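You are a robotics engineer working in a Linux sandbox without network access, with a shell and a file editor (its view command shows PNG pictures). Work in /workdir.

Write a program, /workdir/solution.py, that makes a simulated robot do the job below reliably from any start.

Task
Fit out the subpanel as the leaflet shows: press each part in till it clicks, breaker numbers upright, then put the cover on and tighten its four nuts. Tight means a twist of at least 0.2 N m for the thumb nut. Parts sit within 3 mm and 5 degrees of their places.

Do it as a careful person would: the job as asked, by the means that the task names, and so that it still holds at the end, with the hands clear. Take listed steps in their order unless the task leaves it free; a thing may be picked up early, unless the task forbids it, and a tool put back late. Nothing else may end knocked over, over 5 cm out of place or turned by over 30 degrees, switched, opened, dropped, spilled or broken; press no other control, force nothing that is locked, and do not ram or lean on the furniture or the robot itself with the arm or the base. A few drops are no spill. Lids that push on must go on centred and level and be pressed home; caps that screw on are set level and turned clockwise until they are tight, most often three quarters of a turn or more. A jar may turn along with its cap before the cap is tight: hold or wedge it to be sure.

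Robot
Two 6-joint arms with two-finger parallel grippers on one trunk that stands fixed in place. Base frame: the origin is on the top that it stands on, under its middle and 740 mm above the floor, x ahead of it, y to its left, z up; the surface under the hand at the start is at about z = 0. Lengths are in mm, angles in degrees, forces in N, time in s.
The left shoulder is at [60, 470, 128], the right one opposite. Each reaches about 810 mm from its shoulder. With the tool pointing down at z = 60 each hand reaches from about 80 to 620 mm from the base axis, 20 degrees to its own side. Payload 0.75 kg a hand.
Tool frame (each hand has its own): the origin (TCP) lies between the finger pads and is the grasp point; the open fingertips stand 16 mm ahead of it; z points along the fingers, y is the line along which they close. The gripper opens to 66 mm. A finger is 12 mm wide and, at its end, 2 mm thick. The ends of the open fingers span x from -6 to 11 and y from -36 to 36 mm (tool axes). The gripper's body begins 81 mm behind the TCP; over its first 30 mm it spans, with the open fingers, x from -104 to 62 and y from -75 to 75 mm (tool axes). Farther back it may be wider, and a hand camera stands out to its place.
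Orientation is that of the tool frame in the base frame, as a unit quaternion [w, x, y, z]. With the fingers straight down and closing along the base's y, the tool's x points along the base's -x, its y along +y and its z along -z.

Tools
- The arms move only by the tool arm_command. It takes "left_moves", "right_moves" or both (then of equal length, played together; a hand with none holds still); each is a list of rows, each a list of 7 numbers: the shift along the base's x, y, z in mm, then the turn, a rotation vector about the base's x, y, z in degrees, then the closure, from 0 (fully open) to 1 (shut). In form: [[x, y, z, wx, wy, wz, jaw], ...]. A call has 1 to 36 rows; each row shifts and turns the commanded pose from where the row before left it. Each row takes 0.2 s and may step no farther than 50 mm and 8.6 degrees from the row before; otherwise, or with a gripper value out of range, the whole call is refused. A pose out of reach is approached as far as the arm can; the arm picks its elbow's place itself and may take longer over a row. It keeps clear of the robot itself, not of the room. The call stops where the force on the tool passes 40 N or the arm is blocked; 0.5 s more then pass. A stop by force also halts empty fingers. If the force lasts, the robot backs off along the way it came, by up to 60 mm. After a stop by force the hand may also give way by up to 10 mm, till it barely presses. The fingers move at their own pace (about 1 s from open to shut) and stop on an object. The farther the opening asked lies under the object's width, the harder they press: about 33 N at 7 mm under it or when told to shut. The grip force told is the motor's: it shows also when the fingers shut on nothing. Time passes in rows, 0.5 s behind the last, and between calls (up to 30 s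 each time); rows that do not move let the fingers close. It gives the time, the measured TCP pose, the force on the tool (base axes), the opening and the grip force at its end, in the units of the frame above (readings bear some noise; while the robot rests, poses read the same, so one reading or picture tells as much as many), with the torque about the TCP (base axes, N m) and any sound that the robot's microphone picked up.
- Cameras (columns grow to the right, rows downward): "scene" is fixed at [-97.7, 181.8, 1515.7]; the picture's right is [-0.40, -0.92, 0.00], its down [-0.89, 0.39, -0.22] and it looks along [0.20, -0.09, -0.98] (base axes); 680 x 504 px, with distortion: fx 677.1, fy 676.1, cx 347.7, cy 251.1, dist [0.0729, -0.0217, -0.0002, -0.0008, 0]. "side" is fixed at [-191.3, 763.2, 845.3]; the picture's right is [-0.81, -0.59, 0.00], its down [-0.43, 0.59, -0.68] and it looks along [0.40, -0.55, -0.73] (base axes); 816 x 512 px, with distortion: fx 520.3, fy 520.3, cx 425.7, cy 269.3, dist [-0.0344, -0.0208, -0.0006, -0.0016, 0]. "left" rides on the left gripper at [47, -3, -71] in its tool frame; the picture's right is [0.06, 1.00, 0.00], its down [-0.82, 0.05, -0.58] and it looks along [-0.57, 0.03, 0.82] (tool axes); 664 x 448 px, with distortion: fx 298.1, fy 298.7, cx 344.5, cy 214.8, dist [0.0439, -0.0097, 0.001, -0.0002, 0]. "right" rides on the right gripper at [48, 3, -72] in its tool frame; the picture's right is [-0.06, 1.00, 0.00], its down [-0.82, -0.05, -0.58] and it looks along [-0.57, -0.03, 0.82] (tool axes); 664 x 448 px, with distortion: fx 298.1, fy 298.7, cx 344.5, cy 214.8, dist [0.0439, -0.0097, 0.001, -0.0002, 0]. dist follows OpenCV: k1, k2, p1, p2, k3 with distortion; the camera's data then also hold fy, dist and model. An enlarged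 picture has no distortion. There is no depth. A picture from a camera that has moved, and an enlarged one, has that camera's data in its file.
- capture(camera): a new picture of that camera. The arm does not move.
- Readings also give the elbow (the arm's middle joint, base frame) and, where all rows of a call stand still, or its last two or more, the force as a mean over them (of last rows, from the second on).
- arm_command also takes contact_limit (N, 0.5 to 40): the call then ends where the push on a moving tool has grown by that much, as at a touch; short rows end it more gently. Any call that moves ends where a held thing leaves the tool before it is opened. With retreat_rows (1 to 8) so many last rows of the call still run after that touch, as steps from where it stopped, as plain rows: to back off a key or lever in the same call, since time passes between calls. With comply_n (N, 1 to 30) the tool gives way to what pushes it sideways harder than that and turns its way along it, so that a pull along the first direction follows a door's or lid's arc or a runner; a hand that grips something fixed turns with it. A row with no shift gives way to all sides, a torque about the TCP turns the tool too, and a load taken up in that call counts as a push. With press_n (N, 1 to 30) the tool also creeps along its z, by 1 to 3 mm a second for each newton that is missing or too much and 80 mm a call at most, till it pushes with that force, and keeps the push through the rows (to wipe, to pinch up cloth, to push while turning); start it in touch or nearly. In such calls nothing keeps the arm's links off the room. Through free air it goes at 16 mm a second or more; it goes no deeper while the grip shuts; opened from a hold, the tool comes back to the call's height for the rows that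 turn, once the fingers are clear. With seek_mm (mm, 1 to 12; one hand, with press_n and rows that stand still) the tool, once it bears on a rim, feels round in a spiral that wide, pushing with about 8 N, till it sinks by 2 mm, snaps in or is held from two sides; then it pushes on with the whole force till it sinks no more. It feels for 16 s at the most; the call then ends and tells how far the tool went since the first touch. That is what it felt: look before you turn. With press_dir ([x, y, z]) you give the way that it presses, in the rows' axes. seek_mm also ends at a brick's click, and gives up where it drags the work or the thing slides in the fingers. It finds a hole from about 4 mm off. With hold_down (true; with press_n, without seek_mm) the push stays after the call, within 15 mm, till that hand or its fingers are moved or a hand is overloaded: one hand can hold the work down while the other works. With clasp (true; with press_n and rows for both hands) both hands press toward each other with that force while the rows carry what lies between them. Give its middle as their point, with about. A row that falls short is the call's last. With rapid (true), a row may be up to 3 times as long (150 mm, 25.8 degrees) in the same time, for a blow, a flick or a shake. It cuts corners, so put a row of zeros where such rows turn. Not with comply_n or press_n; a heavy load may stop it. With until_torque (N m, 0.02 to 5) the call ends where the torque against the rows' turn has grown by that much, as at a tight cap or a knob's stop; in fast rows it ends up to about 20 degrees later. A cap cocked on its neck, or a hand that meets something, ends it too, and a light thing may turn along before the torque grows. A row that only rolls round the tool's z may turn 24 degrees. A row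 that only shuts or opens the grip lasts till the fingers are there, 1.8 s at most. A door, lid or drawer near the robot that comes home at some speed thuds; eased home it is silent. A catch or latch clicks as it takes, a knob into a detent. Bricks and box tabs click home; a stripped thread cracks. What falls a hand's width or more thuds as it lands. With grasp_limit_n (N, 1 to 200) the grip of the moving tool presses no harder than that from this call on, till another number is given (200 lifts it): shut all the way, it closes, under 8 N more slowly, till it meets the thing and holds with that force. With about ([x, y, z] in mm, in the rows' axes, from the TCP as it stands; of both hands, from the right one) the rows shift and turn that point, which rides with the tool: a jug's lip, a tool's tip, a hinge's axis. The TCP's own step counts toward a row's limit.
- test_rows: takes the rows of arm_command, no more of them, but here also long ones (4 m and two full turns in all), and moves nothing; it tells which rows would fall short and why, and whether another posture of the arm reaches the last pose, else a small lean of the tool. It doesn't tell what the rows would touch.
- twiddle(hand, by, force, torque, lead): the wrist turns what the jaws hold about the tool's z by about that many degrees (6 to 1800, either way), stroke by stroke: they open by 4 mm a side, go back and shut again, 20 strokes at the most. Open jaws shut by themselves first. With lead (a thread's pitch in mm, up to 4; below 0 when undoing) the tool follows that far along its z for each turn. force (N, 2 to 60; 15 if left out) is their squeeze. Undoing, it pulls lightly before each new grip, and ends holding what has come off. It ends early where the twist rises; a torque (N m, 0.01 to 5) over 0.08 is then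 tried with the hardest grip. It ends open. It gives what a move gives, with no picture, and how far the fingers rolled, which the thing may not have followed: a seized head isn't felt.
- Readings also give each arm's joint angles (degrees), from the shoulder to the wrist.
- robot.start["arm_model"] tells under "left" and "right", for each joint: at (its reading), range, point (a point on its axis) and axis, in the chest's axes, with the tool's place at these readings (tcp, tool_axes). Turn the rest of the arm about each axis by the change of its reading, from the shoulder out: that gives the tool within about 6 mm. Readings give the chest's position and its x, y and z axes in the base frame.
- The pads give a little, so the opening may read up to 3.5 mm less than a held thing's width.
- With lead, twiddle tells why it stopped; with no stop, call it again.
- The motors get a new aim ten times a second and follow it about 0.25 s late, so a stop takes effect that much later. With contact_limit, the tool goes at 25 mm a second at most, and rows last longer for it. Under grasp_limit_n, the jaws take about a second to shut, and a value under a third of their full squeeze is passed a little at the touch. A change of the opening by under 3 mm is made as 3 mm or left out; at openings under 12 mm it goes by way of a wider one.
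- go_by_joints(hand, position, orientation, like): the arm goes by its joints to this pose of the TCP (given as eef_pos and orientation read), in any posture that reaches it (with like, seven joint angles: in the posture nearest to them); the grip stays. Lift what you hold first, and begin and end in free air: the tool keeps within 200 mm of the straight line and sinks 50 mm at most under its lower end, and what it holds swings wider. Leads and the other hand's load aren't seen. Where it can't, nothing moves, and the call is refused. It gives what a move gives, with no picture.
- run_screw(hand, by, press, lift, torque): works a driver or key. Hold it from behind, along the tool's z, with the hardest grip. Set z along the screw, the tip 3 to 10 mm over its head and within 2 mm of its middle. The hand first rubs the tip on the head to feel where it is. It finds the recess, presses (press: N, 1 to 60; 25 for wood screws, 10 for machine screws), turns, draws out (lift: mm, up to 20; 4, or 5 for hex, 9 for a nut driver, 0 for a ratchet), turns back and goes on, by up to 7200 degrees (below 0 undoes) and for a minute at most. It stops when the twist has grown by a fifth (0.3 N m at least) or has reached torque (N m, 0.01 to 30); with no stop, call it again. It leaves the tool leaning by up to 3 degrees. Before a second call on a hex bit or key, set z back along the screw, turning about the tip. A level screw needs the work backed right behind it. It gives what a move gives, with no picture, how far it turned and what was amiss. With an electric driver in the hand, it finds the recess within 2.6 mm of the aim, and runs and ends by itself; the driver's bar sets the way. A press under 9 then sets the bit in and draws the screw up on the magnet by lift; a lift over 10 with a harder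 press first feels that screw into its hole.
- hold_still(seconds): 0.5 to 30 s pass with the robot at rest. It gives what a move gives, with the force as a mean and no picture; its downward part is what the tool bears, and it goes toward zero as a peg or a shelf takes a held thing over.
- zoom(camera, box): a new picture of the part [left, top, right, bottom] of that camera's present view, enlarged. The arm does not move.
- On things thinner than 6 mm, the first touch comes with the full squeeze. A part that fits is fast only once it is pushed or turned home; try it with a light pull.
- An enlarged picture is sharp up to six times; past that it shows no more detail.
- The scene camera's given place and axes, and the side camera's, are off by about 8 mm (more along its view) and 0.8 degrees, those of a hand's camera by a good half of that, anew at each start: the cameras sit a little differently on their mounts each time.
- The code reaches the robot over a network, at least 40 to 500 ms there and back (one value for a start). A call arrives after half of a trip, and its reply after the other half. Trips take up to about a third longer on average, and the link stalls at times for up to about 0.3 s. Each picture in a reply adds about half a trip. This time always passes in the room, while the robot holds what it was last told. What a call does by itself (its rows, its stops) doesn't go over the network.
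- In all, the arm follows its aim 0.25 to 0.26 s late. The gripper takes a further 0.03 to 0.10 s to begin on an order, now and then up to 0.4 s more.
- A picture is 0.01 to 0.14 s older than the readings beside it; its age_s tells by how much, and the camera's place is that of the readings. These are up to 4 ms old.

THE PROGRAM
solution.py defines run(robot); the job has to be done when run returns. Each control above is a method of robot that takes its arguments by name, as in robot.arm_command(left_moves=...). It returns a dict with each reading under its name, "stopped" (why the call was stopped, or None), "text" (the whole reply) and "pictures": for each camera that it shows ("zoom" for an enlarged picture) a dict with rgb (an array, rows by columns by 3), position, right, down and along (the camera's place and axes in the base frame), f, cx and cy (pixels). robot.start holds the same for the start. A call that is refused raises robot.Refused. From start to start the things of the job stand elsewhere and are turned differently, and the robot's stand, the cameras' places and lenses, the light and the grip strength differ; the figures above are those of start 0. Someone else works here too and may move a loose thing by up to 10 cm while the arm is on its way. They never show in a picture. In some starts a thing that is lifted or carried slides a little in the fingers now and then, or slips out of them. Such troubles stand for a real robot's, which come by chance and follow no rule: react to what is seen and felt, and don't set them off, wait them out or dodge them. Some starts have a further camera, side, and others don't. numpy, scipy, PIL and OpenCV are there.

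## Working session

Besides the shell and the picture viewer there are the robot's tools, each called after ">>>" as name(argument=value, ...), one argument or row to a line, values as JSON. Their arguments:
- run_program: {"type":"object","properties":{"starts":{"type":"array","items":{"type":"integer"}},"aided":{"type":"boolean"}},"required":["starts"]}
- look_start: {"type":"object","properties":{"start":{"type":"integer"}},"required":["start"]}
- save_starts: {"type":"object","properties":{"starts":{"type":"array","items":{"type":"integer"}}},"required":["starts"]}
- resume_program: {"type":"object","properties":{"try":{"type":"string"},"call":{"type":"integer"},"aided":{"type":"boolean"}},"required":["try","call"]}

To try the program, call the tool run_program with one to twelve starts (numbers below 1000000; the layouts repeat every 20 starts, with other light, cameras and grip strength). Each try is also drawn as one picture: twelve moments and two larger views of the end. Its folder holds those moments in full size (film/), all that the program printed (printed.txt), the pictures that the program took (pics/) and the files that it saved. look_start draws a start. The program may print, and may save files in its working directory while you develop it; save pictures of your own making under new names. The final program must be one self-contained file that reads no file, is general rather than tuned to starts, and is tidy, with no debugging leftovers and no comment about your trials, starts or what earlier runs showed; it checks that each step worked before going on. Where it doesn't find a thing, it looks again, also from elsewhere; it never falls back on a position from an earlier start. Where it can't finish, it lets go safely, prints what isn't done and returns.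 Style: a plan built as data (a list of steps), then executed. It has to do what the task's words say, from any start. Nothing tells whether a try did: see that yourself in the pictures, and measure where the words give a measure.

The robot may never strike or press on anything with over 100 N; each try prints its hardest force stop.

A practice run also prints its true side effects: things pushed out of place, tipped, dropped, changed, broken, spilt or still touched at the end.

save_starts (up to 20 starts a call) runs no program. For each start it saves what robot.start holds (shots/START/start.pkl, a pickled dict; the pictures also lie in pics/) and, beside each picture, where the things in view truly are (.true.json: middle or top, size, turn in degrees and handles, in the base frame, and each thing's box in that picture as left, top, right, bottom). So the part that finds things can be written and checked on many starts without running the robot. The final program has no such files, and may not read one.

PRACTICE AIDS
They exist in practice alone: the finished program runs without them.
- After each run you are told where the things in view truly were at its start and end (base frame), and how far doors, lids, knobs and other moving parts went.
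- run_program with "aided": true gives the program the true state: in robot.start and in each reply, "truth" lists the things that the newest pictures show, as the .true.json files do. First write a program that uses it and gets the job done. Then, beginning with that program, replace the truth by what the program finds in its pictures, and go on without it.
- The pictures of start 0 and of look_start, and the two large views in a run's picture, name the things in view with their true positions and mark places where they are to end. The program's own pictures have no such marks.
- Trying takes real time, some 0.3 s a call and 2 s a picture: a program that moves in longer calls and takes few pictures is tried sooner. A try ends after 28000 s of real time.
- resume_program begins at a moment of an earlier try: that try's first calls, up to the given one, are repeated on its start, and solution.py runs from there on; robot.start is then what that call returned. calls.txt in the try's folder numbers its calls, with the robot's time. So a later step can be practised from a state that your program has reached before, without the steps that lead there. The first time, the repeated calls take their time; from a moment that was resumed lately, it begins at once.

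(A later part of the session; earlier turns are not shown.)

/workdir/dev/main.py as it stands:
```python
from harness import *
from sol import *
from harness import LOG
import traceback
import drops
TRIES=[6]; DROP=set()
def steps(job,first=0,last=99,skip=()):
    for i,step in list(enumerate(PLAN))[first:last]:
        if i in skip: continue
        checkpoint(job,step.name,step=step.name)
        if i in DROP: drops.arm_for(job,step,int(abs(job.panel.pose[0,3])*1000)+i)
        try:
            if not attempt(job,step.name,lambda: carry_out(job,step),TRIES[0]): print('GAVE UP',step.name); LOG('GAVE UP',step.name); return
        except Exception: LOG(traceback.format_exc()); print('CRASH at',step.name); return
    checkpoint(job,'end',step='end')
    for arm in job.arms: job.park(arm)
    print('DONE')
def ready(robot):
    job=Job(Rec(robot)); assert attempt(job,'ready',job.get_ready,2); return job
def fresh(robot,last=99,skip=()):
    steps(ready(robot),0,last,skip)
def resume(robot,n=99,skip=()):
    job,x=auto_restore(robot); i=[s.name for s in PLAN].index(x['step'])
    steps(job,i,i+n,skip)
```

```bash
cd /workdir && sed -n 1,300p src/f_job.py
```

```text
# ---------------------------------------------------------------- the job

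CRUISE = 185.0
TIGHT = 0.27  # N m
SEARCH = [(0, 0), (0, 0), (0, -1.5), (0, 1.5), (1.5, 0), (-1.5, 0), (0, 0), (-1.5, -1.5), (1.5, 1.5), (1.5, -1.5), (-1.5, 1.5)]
STOCK = [(COVER, 1), (DOUBLE_BREAKER, 1), (RED_BREAKER, 3), (BLUE_BREAKER, 2), (YELLOW_BREAKER, 1),
         (GROUND_BAR, 1), (BUSHING, 3), (LUG_COVER, 2), (NEUTRAL_BAR, 1), (NUT, 4)]
VIEWPOINTS = [(-20, 60, 210, -30, (0, 0)), (-60, 110, 140, -80, (0, 8)), (20, 100, 130, -130, (10, 0)),
              (10, 60, 150, -175, (-10, -8)), (-20, 30, 130, -90, (-12, 0)), (-70, 60, 135, -20, (10, 10)),
              (-10, 30, 140, 30, (0, -10))]  # over the panel, for the left hand: x, y, z, turn, lean


@dataclass
class Load:
    """A thing in a hand: its pose in the tool's frame, and how far off the camera's fit of that pose lies."""
    thing: Thing
    hold: Hold
    held: np.ndarray
    clicks: int
    bias: np.ndarray = field(default_factory=lambda: np.eye(4))

    @property
    def arm(self):
        return self.hold.arm

    @property
    def pose(self):
        return self.arm.tool @ self.held

    @property
    def point(self):
        return self.held[:3, 3]

    def tool_for(self, place, *shift):
        return shifted(place @ inv(self.held), *(shift or (0, 0, 0)))

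    def seen(self, picture, others, spread):
        """The thing's pose in the tool's frame as the picture has it, and the share of its edges seen. spread is
        along and about the pads' own axes: across, along the closing line and down."""
        closing, down = self.hold.grasp[:3, 1], -self.hold.pose[2, :3]
        pads = pose(apply(self.hold.grasp, PADS), square([np.cross(closing, down), closing, down]))
        T, score = measure([picture], self.thing.kind, self.pose @ self.bias, spread, others, (14, 10, 6, 4, 3, 2), pads)
        return inv(self.arm.tool) @ T, score


class Job:
    def __init__(self, robot):
        self.robot, self.arms = robot, [Arm(robot, "left"), Arm(robot, "right")]
        self.things, self.panel, self.load = [], None, None
        self.placed, self.clicked, self.misses = {}, set(), []
        self.scene_fix, self.first_pictures, self.first_scene = np.eye(4), [], []
        columns = [(*arm.chain.shoulder[:2], radius, 0, top, BLACK, 0) for arm in self.arms
                   for radius, top in ((108, 22), (68, 200))]
        self.frame = Shape(drums=columns + [(0, 0, 62, 0, 400, BLACK, 0)], spacing=10)

    def scene(self, but=None):
        return [(thing.kind.shape, thing.pose) for thing in self.things if thing is not but and not thing.lost]

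    def ways(self, thing):
        return Ways(thing, self.arms, [*self.scene(thing), (self.frame, np.eye(4))], self.misses)

    def park(self, arm, far=False):
        spot = level(60, 730 * arm.sign, 90 * arm.sign, 330) if far else level(330, 500 * arm.sign, 0, 280)
        arm.travel(spot @ DOWN, 280)

    def use(self, arm):
        for other in self.arms:
            if other is not arm and other.sign * other.tool[1, 3] < 400:
                self.park(other)

    # -------- getting ready

    def overview(self):
        """The scene camera's whole view and enlarged parts of it, with the arms out of the way."""
        for arm in self.arms:
            arm.jaw = OPEN
            self.park(arm)
            self.park(arm, far=True)
        whole = Picture(self.robot.capture(camera="scene")["pictures"]["scene"])
        points = whole.pixels(np.array([(x, y, 30) for x, y in product(*np.linspace(*TABLE, 20).T)]))
        pictures, size = [whole], whole.size / 2.6
        for corner in np.mgrid[0:1:3j, 0:1:3j].reshape(2, -1).T * (whole.size - size):
            if (np.abs(points - corner - size / 2) < 0.4 * size).all(1).any():
                reply = self.robot.zoom(camera="scene", box=np.r_[corner, corner + size].round().astype(int).tolist())
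                pictures.append(Picture(reply["pictures"]["zoom"]))
        for picture in pictures:
            picture.place = self.scene_fix @ picture.place
        for arm in self.arms:
            self.park(arm)
        return pictures

    def align_scene(self, pictures):
        """Corrects the scene camera's given place so that it sees the panel where the hands do."""
        picture, true = best_view(pictures, PANEL, self.panel.pose), self.panel.pose
        T = sweep(picture, PANEL.shape, true, 0.035 * picture.focal[0], rolls=(-1.5, 0, 1.5))
        T, score, _ = fit([picture], PANEL.shape, T, (8, 8, 12, 0.8, 0.8, 0.8), pivot=inv(true) @ pose(picture.eye), prior=true)
        LOG("align", score, six(true @ inv(T)))  #DBG
        if score > 0.4:
            self.scene_fix = true @ inv(T) @ self.scene_fix
            for picture in pictures:
                picture.place = true @ inv(T) @ picture.place

    def view_panel(self, arm, reach):
        """A view of the panel for calibrating the arm, or None."""
        picture, others = arm.look(), self.scene(self.panel)
        T = sweep(picture, PANEL.shape, self.panel.pose, reach, others, (-6, -3, 0, 3, 6))
        T, score, covariance = fit([picture], PANEL.shape, T, (20, 20, 20, 5, 5, 5), others, (16, 12, 8, 5, 3, 2))
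        LOG("view", arm.side, round(score, 2), six(T))  #DBG
        return (arm, arm.q, inv(picture.place) @ T, covariance) if score > 0.5 else None

    def get_ready(self):
        """Finds the panel, calibrates both arms and their cameras on it, and takes stock of the parts."""
        self.things, backdrops, views = [], {}, []
        for arm in self.arms:
            arm.reset(shifted(arm.tool, 0, 0, 20))
            arm.travel(level(300, 380 * arm.sign, 0, 260) @ DOWN, 260)
            backdrops[arm] = [self.robot.start["pictures"][arm.side]["rgb"], arm.look().rgb]
        pictures = self.overview()
        for kind in (PANEL, LEAFLET):
            self.things += [Thing(kind, T, True) for score, T in find(pictures, kind, self.scene()) if score > 0.2]
        if not self.things or self.things[0].kind is not PANEL:
            raise Failed("the panel is not in sight")
        self.panel = self.things[0]
        for arm in self.arms:
            for x, y, z, yaw, lean in VIEWPOINTS:
                place = level(x, y * arm.sign, yaw * arm.sign, z) @ pose(rotation=turn(lean[0] * arm.sign, lean[1], 0))
                arm.travel(arm.leaned(self.panel.pose @ place @ DOWN), 0)
                if arm in backdrops:
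                    arm.find_mount(backdrops.pop(arm))
                first = not any(view[0] is arm for view in views)
                views += filter(None, [self.view_panel(arm, 90 if first else 45)])
                if first and views:
                    self.panel.pose = calibrate(self.arms, views, self.panel.pose)
            if sum(view[0] is arm for view in views) < 4:
                raise Failed(f"the {arm.side} camera does not show the panel well enough")
            self.panel.pose = calibrate(self.arms, views, self.panel.pose)
            self.park(arm)
        self.align_scene(pictures)
        for thing in self.things[1:]:
            thing.pose = next((T for _, T in find(pictures, thing.kind, self.scene(thing))), thing.pose)
        for kind, count in STOCK:
            found = find(pictures, kind, self.scene(), count)
            LOG("stock", kind.name, [(round(float(s), 2), six(T)[[0, 1, 5]].round(1).tolist()) for s, T in found])  #DBG
            found = [Thing(kind, T) for score, T in found if score > 0.15]
            self.things += found + [Thing(kind, self.panel.pose, lost=True) for _ in range(count - len(found))]
        self.first_pictures, self.first_scene = pictures, self.scene()

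    # -------- finding things again

    def close_views(self, point):
        """Pictures of a point from three sides, by the nearer hand."""
        arm, pictures = min(self.arms, key=lambda arm: np.linalg.norm(arm.chain.shoulder - point)), []
        self.use(arm)
        arm.jaw, ahead = OPEN, np.degrees(np.arctan2(*(point - arm.chain.shoulder)[1::-1]))
        for yaw in (-110, 0, 110):
            back = np.array([-25, 0, max(105, 135 - point[2])])
            view = arm.leaned(level(*point[:2], ahead + yaw, point[2]) @ DOWN @ pose(-back), back)
            view = shifted(view, 0, 0, max(120 - view[2, 3], 0))
            if arm.joints(view) is not None and Ways(self.panel, self.arms, self.ways(self.panel).others, []).room(view, OPEN) > 10:
                arm.travel(view, 0 if pictures else CRUISE)
                pictures.append(arm.look())
        return pictures

    def inspect(self, thing, guesses):
        """Looks closely whether a thing has about one of these poses, which are at one place; if so, notes its pose."""
        kind, others, trials = thing.kind, self.scene(thing), []
        pictures = self.close_views(apply(guesses[0], kind.shape.centre))
        for T in guesses if pictures else ():
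            T = slid(pictures[len(pictures) // 2], kind, T, 12, others)
            T, score = measure(pictures, kind, T, (6, 6, 6, 10, 10, 10), others, (18, 12, 8, 5, 3, 2))
            if all(np.linalg.norm(apply(T, kind.shape.centre) - apply(U, shape.centre)) > 12 or shape is not kind.shape for shape, U in others):
                trials.append((score * np.mean([hue_match(picture, kind, T, others) for picture in pictures]) ** 0.5, T))
        LOG("inspect", kind.name, [(round(float(s), 2), fallen(T)) for s, T in trials])  #DBG
        score, T = max(trials, key=lambda trial: trial[0], default=(0, None))
        thing.lost = score < 0.4
        if not thing.lost:
            thing.pose = T
            thing.pose = level(*T[:2, 3], yaw_of(T)) if thing.stands else T
            LOG("found", apply(T, kind.shape.centre), T[:3, 2], T[:3, 0], thing.stands)  #DBG
        return not thing.lost

    def leads(self, thing, pictures):
        """Where a lost thing may be, the likeliest first; each lead is a list of poses at one place."""
        def strange(surveys, most):
            patches = sorted(((*patch, survey) for survey in surveys for patch in survey.strangers(kind)), key=lambda p: -p[0])
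            for strength, place, survey in patches[:most]:
                if all(np.linalg.norm(place - other) > kind.shape.radius for other in tried):
                    tried.append(place)
                    LOG("lead", kind.name, strength, place)  #DBG
                    yield survey.resting_poses(kind, place)

        kind, frame, tried = thing.kind, [(self.frame, np.eye(4))], []
        yield from strange([Survey(picture, self.scene() + frame, earlier, self.first_scene + frame)
                            for picture, earlier in zip(pictures, self.first_pictures)], 4)
        yield [thing.pose]
        yield from ([T, T @ level(0, 0, 180)] for score, T in find(pictures, kind, self.scene(), 3) if score > 0.1)
        spots = np.mgrid[170:500:160, -480:500:160, 0:1].reshape(3, -1).T
        for spot in sorted(spots, key=lambda spot: np.linalg.norm(spot - thing.pose[:3, 3])):
            yield from strange([Survey(picture, self.scene() + frame) for picture in self.close_views(spot + (0, 0, 110))], 2)

    def look_again(self):
        """Checks that the loose things are where they were, and searches for those that are not."""
        pictures, frame = self.overview(), [(self.frame, np.eye(4))]
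        surveys = {picture: Survey(picture, self.scene() + frame, earlier, self.first_scene + frame)
                   for picture, earlier in zip(pictures, self.first_pictures)}
        lost = [thing for thing in self.things if thing.lost]
        for thing in self.things:
            if not thing.fitted and not thing.lost:
                if not surveys[best_view(pictures, thing.kind, thing.pose)].confirms(thing.kind, thing.pose):
                    lost.append(thing)
        LOG("lost", [thing.kind.name for thing in lost])  #DBG
        for thing in lost:
            thing.lost = True
        for thing in sorted(lost, key=lambda thing: -thing.kind.shape.radius):
            any(self.inspect(thing, guesses) for guesses in self.leads(thing, pictures))

    def stand_up(self, thing):
        """Takes a thing from where it has fallen and stands it upright on a free place, in as many carries as that takes."""
        for _ in range(5):
            holds = self.ways(thing).righting(thing.pose)
            if not holds:
                raise Failed(f"the fingers can't get at the {thing.kind.name}")
            LOG("righting", thing.kind.name, holds[0].arm.side, [(round(h.cost, 1), fallen(h.pose), h.width, h.tool[:3, 3].round(), h.tool[:3, 2]) for h in holds])  #DBG
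            self.put_down(self.pick(thing, holds[0]), holds[1].pose)
            middle = pose(thing.kind.shape.centre)
            turns = [(0, 0, 0), (0, 0, 180), (180, 0, 0), (90, 0, 0), (-90, 0, 0)]
            if not self.inspect(thing, [thing.pose @ middle @ pose(rotation=turn(by)) @ inv(middle) for by in turns]):
                raise Failed(f"the {thing.kind.name} is not where it was put")
            if thing.stands:
                return
        raise Failed(f"the {thing.kind.name} does not stand up")

    def tidy_up(self):
        """Finds what is lost and stands up what has fallen."""
        if any(thing.lost for thing in self.things):
            self.look_again()
        fell = [thing for thing in self.things if not (thing.fitted or thing.lost or thing.stands)]
        for thing in sorted(fell, key=lambda thing: -apply(thing.pose, thing.kind.shape.centre)[2]):
            self.stand_up(thing)

    # -------- picking and putting down

    def spot(self, arm, thing):
        """Measures a thing that is to be picked with the hand's camera."""
        picture, kind, others, old = arm.look(), thing.kind, self.scene(thing), thing.pose
        spread = (8, 8, 0.7, 0.3, 0.3, 8 if kind.period or fallen(old) == 1 else 0.01)
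        T, score = measure([picture], kind, old, spread, others, (18, 12, 8, 5, 3, 2))
        if score < 0.6:
            T, score = max((T, score), measure([picture], kind, slid(picture, kind, old, 15, others), spread, others,
                                               (12, 8, 5, 3, 2, 2)), key=lambda trial: trial[1])
        LOG("spot", kind.name, score, hue_match(picture, kind, T, others), gap(old, T))  #DBG
        thing.lost = score < 0.4
        if thing.lost:
            raise Failed(f"the {kind.name} is not where it was")
        middle = apply(old, kind.shape.centre)
        thing.pose = level(*apply(T, kind.shape.centre)[:2], gap(old, T)[5], middle[2]) @ pose(-middle) @ old

    def pick(self, thing, hold):
        """Looks at a thing from close by and closes the fingers on it."""
        kind, arm, back = thing.kind, hold.arm, max(60, 115 - hold.tool[2, 3])
        self.use(arm)
        arm.jaw, thing.pose = OPEN, hold.pose
        view = arm.leaned(hold.tool @ pose((0, 0, -back)))
        points = apply(view, hand_points(OPEN))
        arm.travel(shifted(view, 0, 0, max(Relief(self.scene(), points, 24).lift(points) + 15, 0)), CRUISE)
        self.spot(arm, thing)
        goal = thing.pose @ hold.grasp
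        arm.jaw = hold.opening
        if goal[2, 2] > -0.97:
            arm.glide(shifted(goal, 0, 0, 40), self.scene())
        arm.slide(shifted(goal, 0, 0, 24))
        arm.settle(shifted(goal, 0, 0, 24), (2, 2, 5, 2, 2, 2), (0, 0, TIP), 3)
        stopped = arm.slide(shifted(goal, 0, 0, 1), speed=10, free=False)
        if not (stopped or arm.tool[2, 3] > goal[2, 3] + 5 and arm.force[2] > 5):
            arm.settle(goal, (1.5, 1.5, 1.5, 2, 2, 2), (0, 0, TIP), 3)
            arm.grip(0)
        LOG("gripped", kind.name, arm.opening, six(inv(goal) @ arm.tool))  #DBG
        if arm.jaw or not -4.5 < arm.opening - hold.width < 3:
            self.misses.append(hold.tool)
            thing.lost = True
            raise Failed(f"the fingers missed the {kind.name}")
        arm.holding = arm.opening
        self.load = load = Load(thing, hold, inv(arm.tool) @ thing.pose, arm.clicks)
        picture, others = arm.look(), self.scene(thing)
        load.held[1, 3] = inv(hold.grasp)[1, 3]
        before = load.held  #DBG
        standing, score = load.seen(picture, others, (1.5, 0.3, 0.05, 0.05, 0.05, 1 if kind.period else 0.01))
        load.held = standing if score > 0.4 else load.held
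        loose, score = load.seen(picture, others, self.play(kind))
        load.bias = inv(load.held) @ loose if score > 0.4 else load.bias
        LOG("standing", score, six(inv(before) @ load.held), six(load.bias))  #DBG
        return load

    @staticmethod
    def play(kind):
        """How far a thing may slide and turn between the pads."""
        return 3, 0.3, 3, 1, 6, 1 if kind.period else 0.01
```

```bash
cd /workdir && sed -n 300,560p src/f_job.py; cat solution.py
```

```text
    def check_load(self, load):
        """Looks whether the thing has slid in the fingers."""
        seen, score = load.seen(load.arm.look(), self.scene(load.thing), self.play(load.thing.kind))
        held, points = seen @ inv(load.bias), load.thing.kind.shape.points
        moved = np.linalg.norm(apply(held, points) - apply(load.held, points), axis=1).max()
        LOG("hold", load.thing.kind.name, score, moved, six(inv(load.held) @ held))  #DBG
        if score > 0.45 and moved > 1.2:
            load.held = held

    def carry(self, load, place, height):
        """Takes a load to this height over the place."""
        shape = load.thing.kind.shape
        load.arm.glide(load.tool_for(place, 0, 0, height), self.scene(load.thing),
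                       [apply(load.held, shape.points[::3]), apply(load.held, shape.skin[0])])
        self.check_load(load)

    def put_down(self, load, place):
        arm, thing, points = load.arm, load.thing, load.thing.kind.shape.points
        self.carry(load, place, 20)
        for height, speed in ((7, 10), (-2, 5)):
            arm.slide(load.tool_for(place, 0, 0, height), speed=speed, free=False)
        height = apply(load.pose, points)[:, 2].min()
        LOG("put", six(load.pose), height, arm.force)  #DBG
        if height > 1.5:
            arm.push(3, apply(load.held, thing.kind.shape.centre))
            height = apply(load.pose, points)[:, 2].min()
        arm.push(0, load.point)
        if height > 8:
            self.misses.append(load.tool_for(place))
            raise Failed(f"something lies where the {thing.kind.name} was to be put")
        middle = apply(place, thing.kind.shape.centre)
        thing.pose = level(*apply(load.pose, thing.kind.shape.centre)[:2], gap(place, load.pose)[5], middle[2]) @ pose(-middle) @ place
        arm.grip(load.hold.width + 12)
        self.load = None
        arm.rise(45, speed=20)

    def let_go(self):
        """Puts down what a hand still holds and takes both hands up. Returns whether that worked."""
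        for _ in range(3):
            try:
                load = self.load
                if load and load.arm.holding:
                    load.arm.push(0, load.point)
                    load.arm.rise(25, speed=10, free=False)
                    ways = self.ways(load.thing)
                    ends = (ways.landing(load.hold, tilt) for tilt, _ in sorted(stances(load.hold.grasp), key=lambda s: (s[1], abs(s[0]))))
                    self.put_down(load, next(filter(None, ends), load.hold).pose)
                elif load:
                    load.thing.pose, load.thing.lost, self.load = load.pose, True, None
                for arm in self.arms:
                    if arm.tool[2, 3] < CRUISE - 5:
                        arm.push(0, (0, 0, 0))
                        arm.grip(max(arm.jaw, arm.opening + 10))
                    if arm.tool[2, 3] < CRUISE - 5 or not arm.aim_known:
                        arm.rise(max(CRUISE - arm.tool[2, 3], 10), speed=20, free=False)
                return True
            except Failed as reason:
                print(f"while letting go: {reason}")
        return False

    def fetch(self, kind, seat):
        """Takes a thing of the kind into a hand that reaches the seat; returns it and the pose that it is to have."""
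        things = [thing for thing in self.things if thing.kind is kind and not thing.fitted and not thing.lost]
        if not things:
            raise Failed(f"no {kind.name} in sight")
        for _ in range(4):
            hop = route([self.ways(thing) for thing in things], seat)
            if not hop:
                self.stand_up(things[0])
                continue
            thing, start, end, last = hop
            LOG("route", kind.name, start.arm.side, last, "tilt", np.degrees(np.arccos(-0.99999 * start.tool[2, 2])), start.cost, end.cost, six(start.pose)[[0, 1, 5]], six(end.pose)[[0, 1, 5]])  #DBG
            load = self.pick(thing, start)
            if last:
                return load, end.pose
            self.put_down(load, end.pose)
            things = [thing]
        raise Failed(f"the {kind.name} can't be brought to its place")

    # -------- fitting

    def bring(self, step):
        """Brings a thing into the step's seat; returns the load and that seat."""
        load, seat = self.fetch(step.kind, self.panel.pose @ step.seat)
        self.carry(load, shifted(seat, *step.beside, 0), step.kind.entry + 20)
        if any(step.beside):
            load.arm.slide(load.tool_for(seat, *step.beside, step.kind.entry + 11), speed=10)
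        self.lower_in(load, seat)
        return load, seat

    def leave(self, step, load, seat):
        load.thing.pose, load.thing.fitted = seat, True
        self.load, self.placed[step] = None, load

    def lower_in(self, load, seat):
        """Lowers a load into its seat. If it comes to sit on a rim, tries again round about."""
        arm, kind = load.arm, load.thing.kind
        within = (0.8, 0.8, 3, 0.6, 0.6, 0.25) if kind is COVER else (0.8, 0.8, 3, 1.2, 1.2, 0.8 if kind.period else 5)
        for offset in SEARCH:
            arm.slide(load.tool_for(seat, *offset, kind.entry + 6), speed=8)
            arm.settle(load.tool_for(seat, *offset, kind.entry + 5), within, load.point, 4)
            arm.slide(load.tool_for(seat, *offset, kind.entry - 3), speed=4, free=False)
            height = load.pose[2, 3] - seat[2, 3]
            for newtons in (4, 6, 8, 8, 8, 8):
                arm.push(newtons, load.point)
                before, height = height, load.pose[2, 3] - seat[2, 3]
                LOG("lower", newtons, gap(seat, load.pose), arm.force)  #DBG
                if height < 1.5 or before - height < 0.5 and newtons == 8:
                    break
            if height < kind.sunk:
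                return
            arm.push(0, load.point)
            arm.rise(kind.entry + 14 - height, speed=8)
            self.check_load(load)
        raise Failed(f"the {kind.name} does not go into its place")

    def press(self, arm, point, forces, clicks):
        """Presses harder and harder till there is a new click, or the hand slides down the thing."""
        start, gain = arm.tool[2, 3], 1.0
        for newtons in forces:
            if arm.clicks > clicks or arm.tool[2, 3] < start - 4.5:
                break
            stopped = arm.push(gain * newtons, point)
            LOG("press", newtons, gain, arm.tool[2, 3] - start, arm.force, arm.clicks > clicks)  #DBG
            if stopped:
                break
            gain = np.clip(gain * newtons / max(arm.force[2], 1), 0.75, 1.15)
        arm.push(0, point)
        return arm.clicks > clicks

    def press_in(self, step):
        """Sets a part in and presses till it clicks: with the holding fingers first, then on its top."""
        kind, clicked = step.kind, False
        if step not in self.placed:
            load, seat = self.bring(step)
            self.leave(step, load, seat)
            clicked = self.press(load.arm, load.point, (19, 28, 36), load.clicks)
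            load.arm.grip(kind.width + 10)
        load = self.placed[step]
        arm, tips = load.arm, pose((3.5, 0, TIP))
        on_top = pose(load.thing.pose[:3, 3] + (0, 0, kind.top), (load.thing.pose @ load.hold.grasp)[:3, :3]) @ inv(tips)
        for _ in range(0 if clicked else 2):
            arm.travel(shifted(on_top, 0, 0, 16), 0 if np.linalg.norm(gap(arm.tool, on_top)[:2]) < 20 else CRUISE)
            arm.grip(kind.straddle)
            arm.slide(shifted(on_top, 0, 0, 7), speed=8)
            arm.settle(shifted(on_top, 0, 0, 6), (1.3, 1.3, 3, 3, 3, 5), tips[:3, 3], 3)
            arm.slide(shifted(on_top, 0, 0, -3), speed=4, free=False)
            if clicked := self.press(arm, tips[:3, 3], (20, 30, 37, 46), load.clicks):
                break
        arm.rise(45, speed=15)
        if not clicked:
            raise Failed(f"the {kind.name} did not click")

    def lay_on(self, step):
        load, seat = self.bring(step)
        self.leave(step, load, seat)
        load.arm.push(0, load.point)
        load.arm.grip(step.kind.width + 12)
        load.arm.rise(45, speed=15)

    # -------- nuts

    def free_spins(self, load, seat):
        """How far the hand can turn about the stud with its hold on the nut: clockwise and the other way."""
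        ends, ways = [], self.ways(load.thing)
        for direction in (-10, 10):
            spin, roll = 0, load.arm.needed(seat @ load.hold.grasp)[5]
            while abs(spin) < 300:
                tools = [seat @ level(0, 0, spin + direction, z) @ load.hold.grasp for z in (0, NUT.entry)]
                readings = [load.arm.joints(tool) for tool in tools]
                if any(q is None or abs(q[5]) > 160 or abs(q[5] - roll) > 40 for q in readings) \
                        or ways.room(tools[0], NUT.width + 12, False) < 3:
                    break
                spin, roll = spin + direction, readings[0][5]
            ends.append(spin)
        return ends

    def swing(self, load, seat, start, end, height, sink=0.0, slow=False, **options):
        """Turns the hand about the stud from one spin to another, with the nut at this height over its seat."""
        shares = np.linspace(0, 1, int(abs(end - start) / 20) + 2)[1:]
        path = [load.arm.needed(seat @ level(0, 0, start + s * (end - start), height - s * sink) @ load.hold.grasp)
                for s in shares]
        return load.arm.follow(path, 20, spin=7.8 if slow or load.hold.grasp[2, 2] > -0.999 else 22, **options)

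    def nut_height(self, load, height):
        """Measures how far over its seat a nut on its stud is."""
        arm, seat = load.arm, load.thing.pose
        T, score = measure([arm.look()], NUT, shifted(seat, 0, 0, height), (0.4, 0.4, 2, 0.1, 0.1, 0.01), self.scene(load.thing))
        LOG("nut", score, gap(seat, T)[:3], "hand", gap(seat, arm.tool @ inv(load.hold.grasp))[:3])  #DBG
        if score < 0.35:
            raise Failed("the thumb nut is not on its stud")
        return T[2, 3] - seat[2, 3]

    def start_nut(self, step):
        """Sets a nut on its stud and turns it till the thread holds it against a light pull."""
        load, seat = self.bring(step)
        arm = load.arm
        for _ in range(4):
            low = self.free_spins(load, seat)[0]
            arm.push(0, load.point)
            self.swing(load, seat, 0, low, load.pose[2, 3] - seat[2, 3], 1.5, free=False)
            seat, height = seat @ level(0, 0, low), load.pose[2, 3]
            arm.push(2, load.point, (0, 0, 1))
            LOG("pull", load.pose[2, 3] - height, arm.force)  #DBG
            if load.pose[2, 3] < height + 1.2:
                self.leave(step, load, seat)
                return arm.push(0, load.point)
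            arm.rise(12, speed=8)
            seat = seat @ level(0, 0, self.free_spins(load, seat)[1] / 2)
            arm.travel(load.tool_for(seat, 0, 0, NUT.entry + 12), 0)
            self.check_load(load)
            self.lower_in(load, seat)
        raise Failed("the thumb nut does not take the thread")

    def screw_on(self, step):
        """Runs a nut down stroke by stroke. It is tight once it is down and a new stroke meets the twist at once."""
        at_nut = step not in self.placed
        if at_nut:
            self.start_nut(step)
        load = self.placed[step]
        arm, seat, height, stops = load.arm, load.thing.pose, 7.0, 0
        low, high = self.free_spins(load, seat)
        LOG("spins", low, high)  #DBG
        stroke = min(high - low, 270)
        for count in range(int(3600 / max(stroke, 50))):
            if at_nut:
                arm.grip(NUT.width + 12)
                self.swing(load, seat, high - stroke if count else 0, high, height)
            else:
                above = seat @ level(0, 0, high, 28) @ load.hold.grasp
                self.use(arm)
                arm.jaw = NUT.width + 14
                arm.travel(above, 0 if np.linalg.norm(gap(arm.tool, above)[:2]) < 20 else CRUISE)
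                arm.settle(above, (2, 2, 4, 3, 3, 9), (0, 0, TIP), 2)
            if not at_nut or count % round(270 / stroke) == 0:
                height = self.nut_height(load, height)
            hold = seat @ level(0, 0, high, height) @ load.hold.grasp
            if not at_nut:
                arm.slide(hold, speed=8)
            arm.settle(hold, (2, 2, 2, 3, 3, 9), (0, 0, TIP), 2)
            arm.grip(0)
            if not -4 < arm.opening - NUT.width < 3:
                raise Failed("the fingers missed the thumb nut")
            sink = np.clip(height, 0, PITCH * stroke / 360)
            stopped = self.swing(load, seat, high, high - stroke, height, sink, height < 2, free=False, until_torque=TIGHT)
            turned = (20 - yaw_of(arm.tool @ inv(hold))) % 360 - 20
            LOG("stroke", count, height, turned, stopped, arm.reply[arm.side + "_moment"], arm.opening)  #DBG
            height, at_nut, stops = height - sink, not stopped, stops + bool(stopped)
            if stopped:
                arm.grip(NUT.width + 14)
                arm.rise(28, speed=12)
                if "torque" in stopped and turned < 70 and self.nut_height(load, max(height, 0)) < 2.5:
                    return arm.rise(30)
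            if stops == 5:
                break
        raise Failed("the thumb nut does not get tight")
import sys; sys.path.insert(0,'/workdir/dev')
import main
def run(robot):
    main.TRIES[0]=4
    main.DROP.update(range(19))
    main.fresh(robot,10,skip=(2,))
```

```bash
cd /workdir && sed -n 26,105p src/d_arm.py; cat src/build.py
```

```text
@lru_cache(64)
def hand_points(opening):
    """Points on the outside of the fingers, the camera and the gripper's body, in the tool frame."""
    sections = np.array([finger_section(z, opening, side) for z in np.r_[TIP:-75:-7] for side in (1, -1)])
    fingers = np.vstack([sections.reshape(-1, 3), (sections[:, 0::2] + sections[:, 1::2]).reshape(-1, 3) / 2])
    body = np.mgrid[-100:58:5j, -71:71:5j, -77:-170:3j].reshape(3, -1).T
    return np.vstack([fingers, body, [(60, y, -62) for y in (-20, 0, 20)]])


class Chain:
    """The kinematics of one arm."""

    STRETCH = 598.0

    def __init__(self, model, chest):
        self.real = [j for j, axis in enumerate(model["axis"]) if np.any(axis)]
        self.axes, self.points = unit(np.array(model["axis"])[self.real]), np.array(model["point"])[self.real]
        self.rest, self.range = np.array(model["at"])[self.real], np.array(model["range"])[self.real]
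        self.chest, self.tool = chest, pose(model["tcp"], square(model["tool_axes"]))
        self.shoulder, self.wrist = apply(chest, self.points[1]), apply(inv(self.tool), self.points[4])

    def forward(self, q):
        """The tool's pose, and how it shifts and turns for a degree of each joint."""
        T, axes, points = self.chest, [], []
        turns = Rotation.from_rotvec(self.axes * (q - self.rest)[:, None], degrees=True).as_matrix()
        for axis, point, R in zip(self.axes, self.points, turns):
            axes.append(T[:3, :3] @ axis)
            points.append(apply(T, point))
            T = T @ pose(point - R @ point, R)
        T = T @ self.tool
        return T, np.c_[np.radians(np.cross(axes, T[:3, 3] - np.array(points))), axes].T

    def solve(self, goal, q):
        for _ in range(20):
            T, J = self.forward(q)
            miss = gap(T, goal)
            if np.abs(miss).max() < 0.005:
                break
            step = np.linalg.solve(J.T @ J + 1e-3 * np.eye(6), J.T @ miss)
            q = q + step * min(1, 25 / np.abs(step).max())
        return q

    def span(self, goal):
        return np.linalg.norm(apply(goal, self.wrist) - self.shoulder)

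    def joints(self, goal):
        """Joint angles for a pose with the elbow up, or None if it is out of reach."""
        if not 170 < self.span(goal) <= self.STRETCH:
            return None
        now, then = self.points[4] - self.points[1], apply(goal, self.wrist) - self.shoulder
        swing = np.degrees(np.arctan2(then[1], then[0]) - np.arctan2(now[1], now[0])) * self.axes[0, 2]
        q = np.array([self.rest[0] + swing, 20, 80, 0, 80, 0])
        T, J = self.forward(q)
        q[5] = gap(T, goal)[3:] @ J[3:, 5]
        q = (self.solve(goal, q) + 180) % 360 - 180
        inside = np.all(q > self.range[:, 0] + 4) and np.all(q < self.range[:, 1] - 4) and abs(q[3]) < 90
        return q if inside and np.abs(gap(self.forward(q)[0], goal)).max() < 0.1 else None

    def leaned(self, goal, about):
        """The pose, leaning back to the shoulder about a point of the tool as far as it has to for the arm to reach."""
        across, pivot = unit(np.cross(goal[:3, 3] - self.shoulder, (0, 0, 1))), apply(goal, about)
        leans = (pose(pivot, turn(across * a)) @ pose(-pivot) @ goal for a in np.arange(0, 55, 0.5))
        return next((T for T in leans if self.span(T) <= self.STRETCH), goal)


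class Failed(Exception):
    """A move or a step did not work."""


class Arm:
    """One arm. Its true joint angles are its readings plus offsets. Friction keeps each joint behind its
    command by a lead of sag + drag while it moves up and sag - drag while it moves down; both are learnt."""

    def __init__(self, robot, side):
        start = robot.start
        self.robot, self.side, self.sign = robot, side, 1 if side == "left" else -1
        self.chain = Chain(start["arm_model"][side], pose(start["chest position"], square(start["chest axes"])))
        self.q, self.opening, self.jaw = self.chain.rest, start[side + "_grip_width"], OPEN
        self.offsets, self.base = np.zeros(6), np.eye(4)
        self.told_mount = inv(self.chain.forward(self.q)[0]) @ Picture(start["pictures"][side]).place
import glob,sys,os
here=os.path.dirname(os.path.abspath(__file__))
text=''.join(open(f).read() for f in sorted(glob.glob(here+'/[a-z]*_*.py')))
open(here+'/../dev/sol.py','w').write(text+'\n\ndef LOG(*a):\n    pass\n')
if 'final' in sys.argv: open(here+'/../solution.py','w').write(''.join(l for l in text.splitlines(True) if '#DBG' not in l))
```

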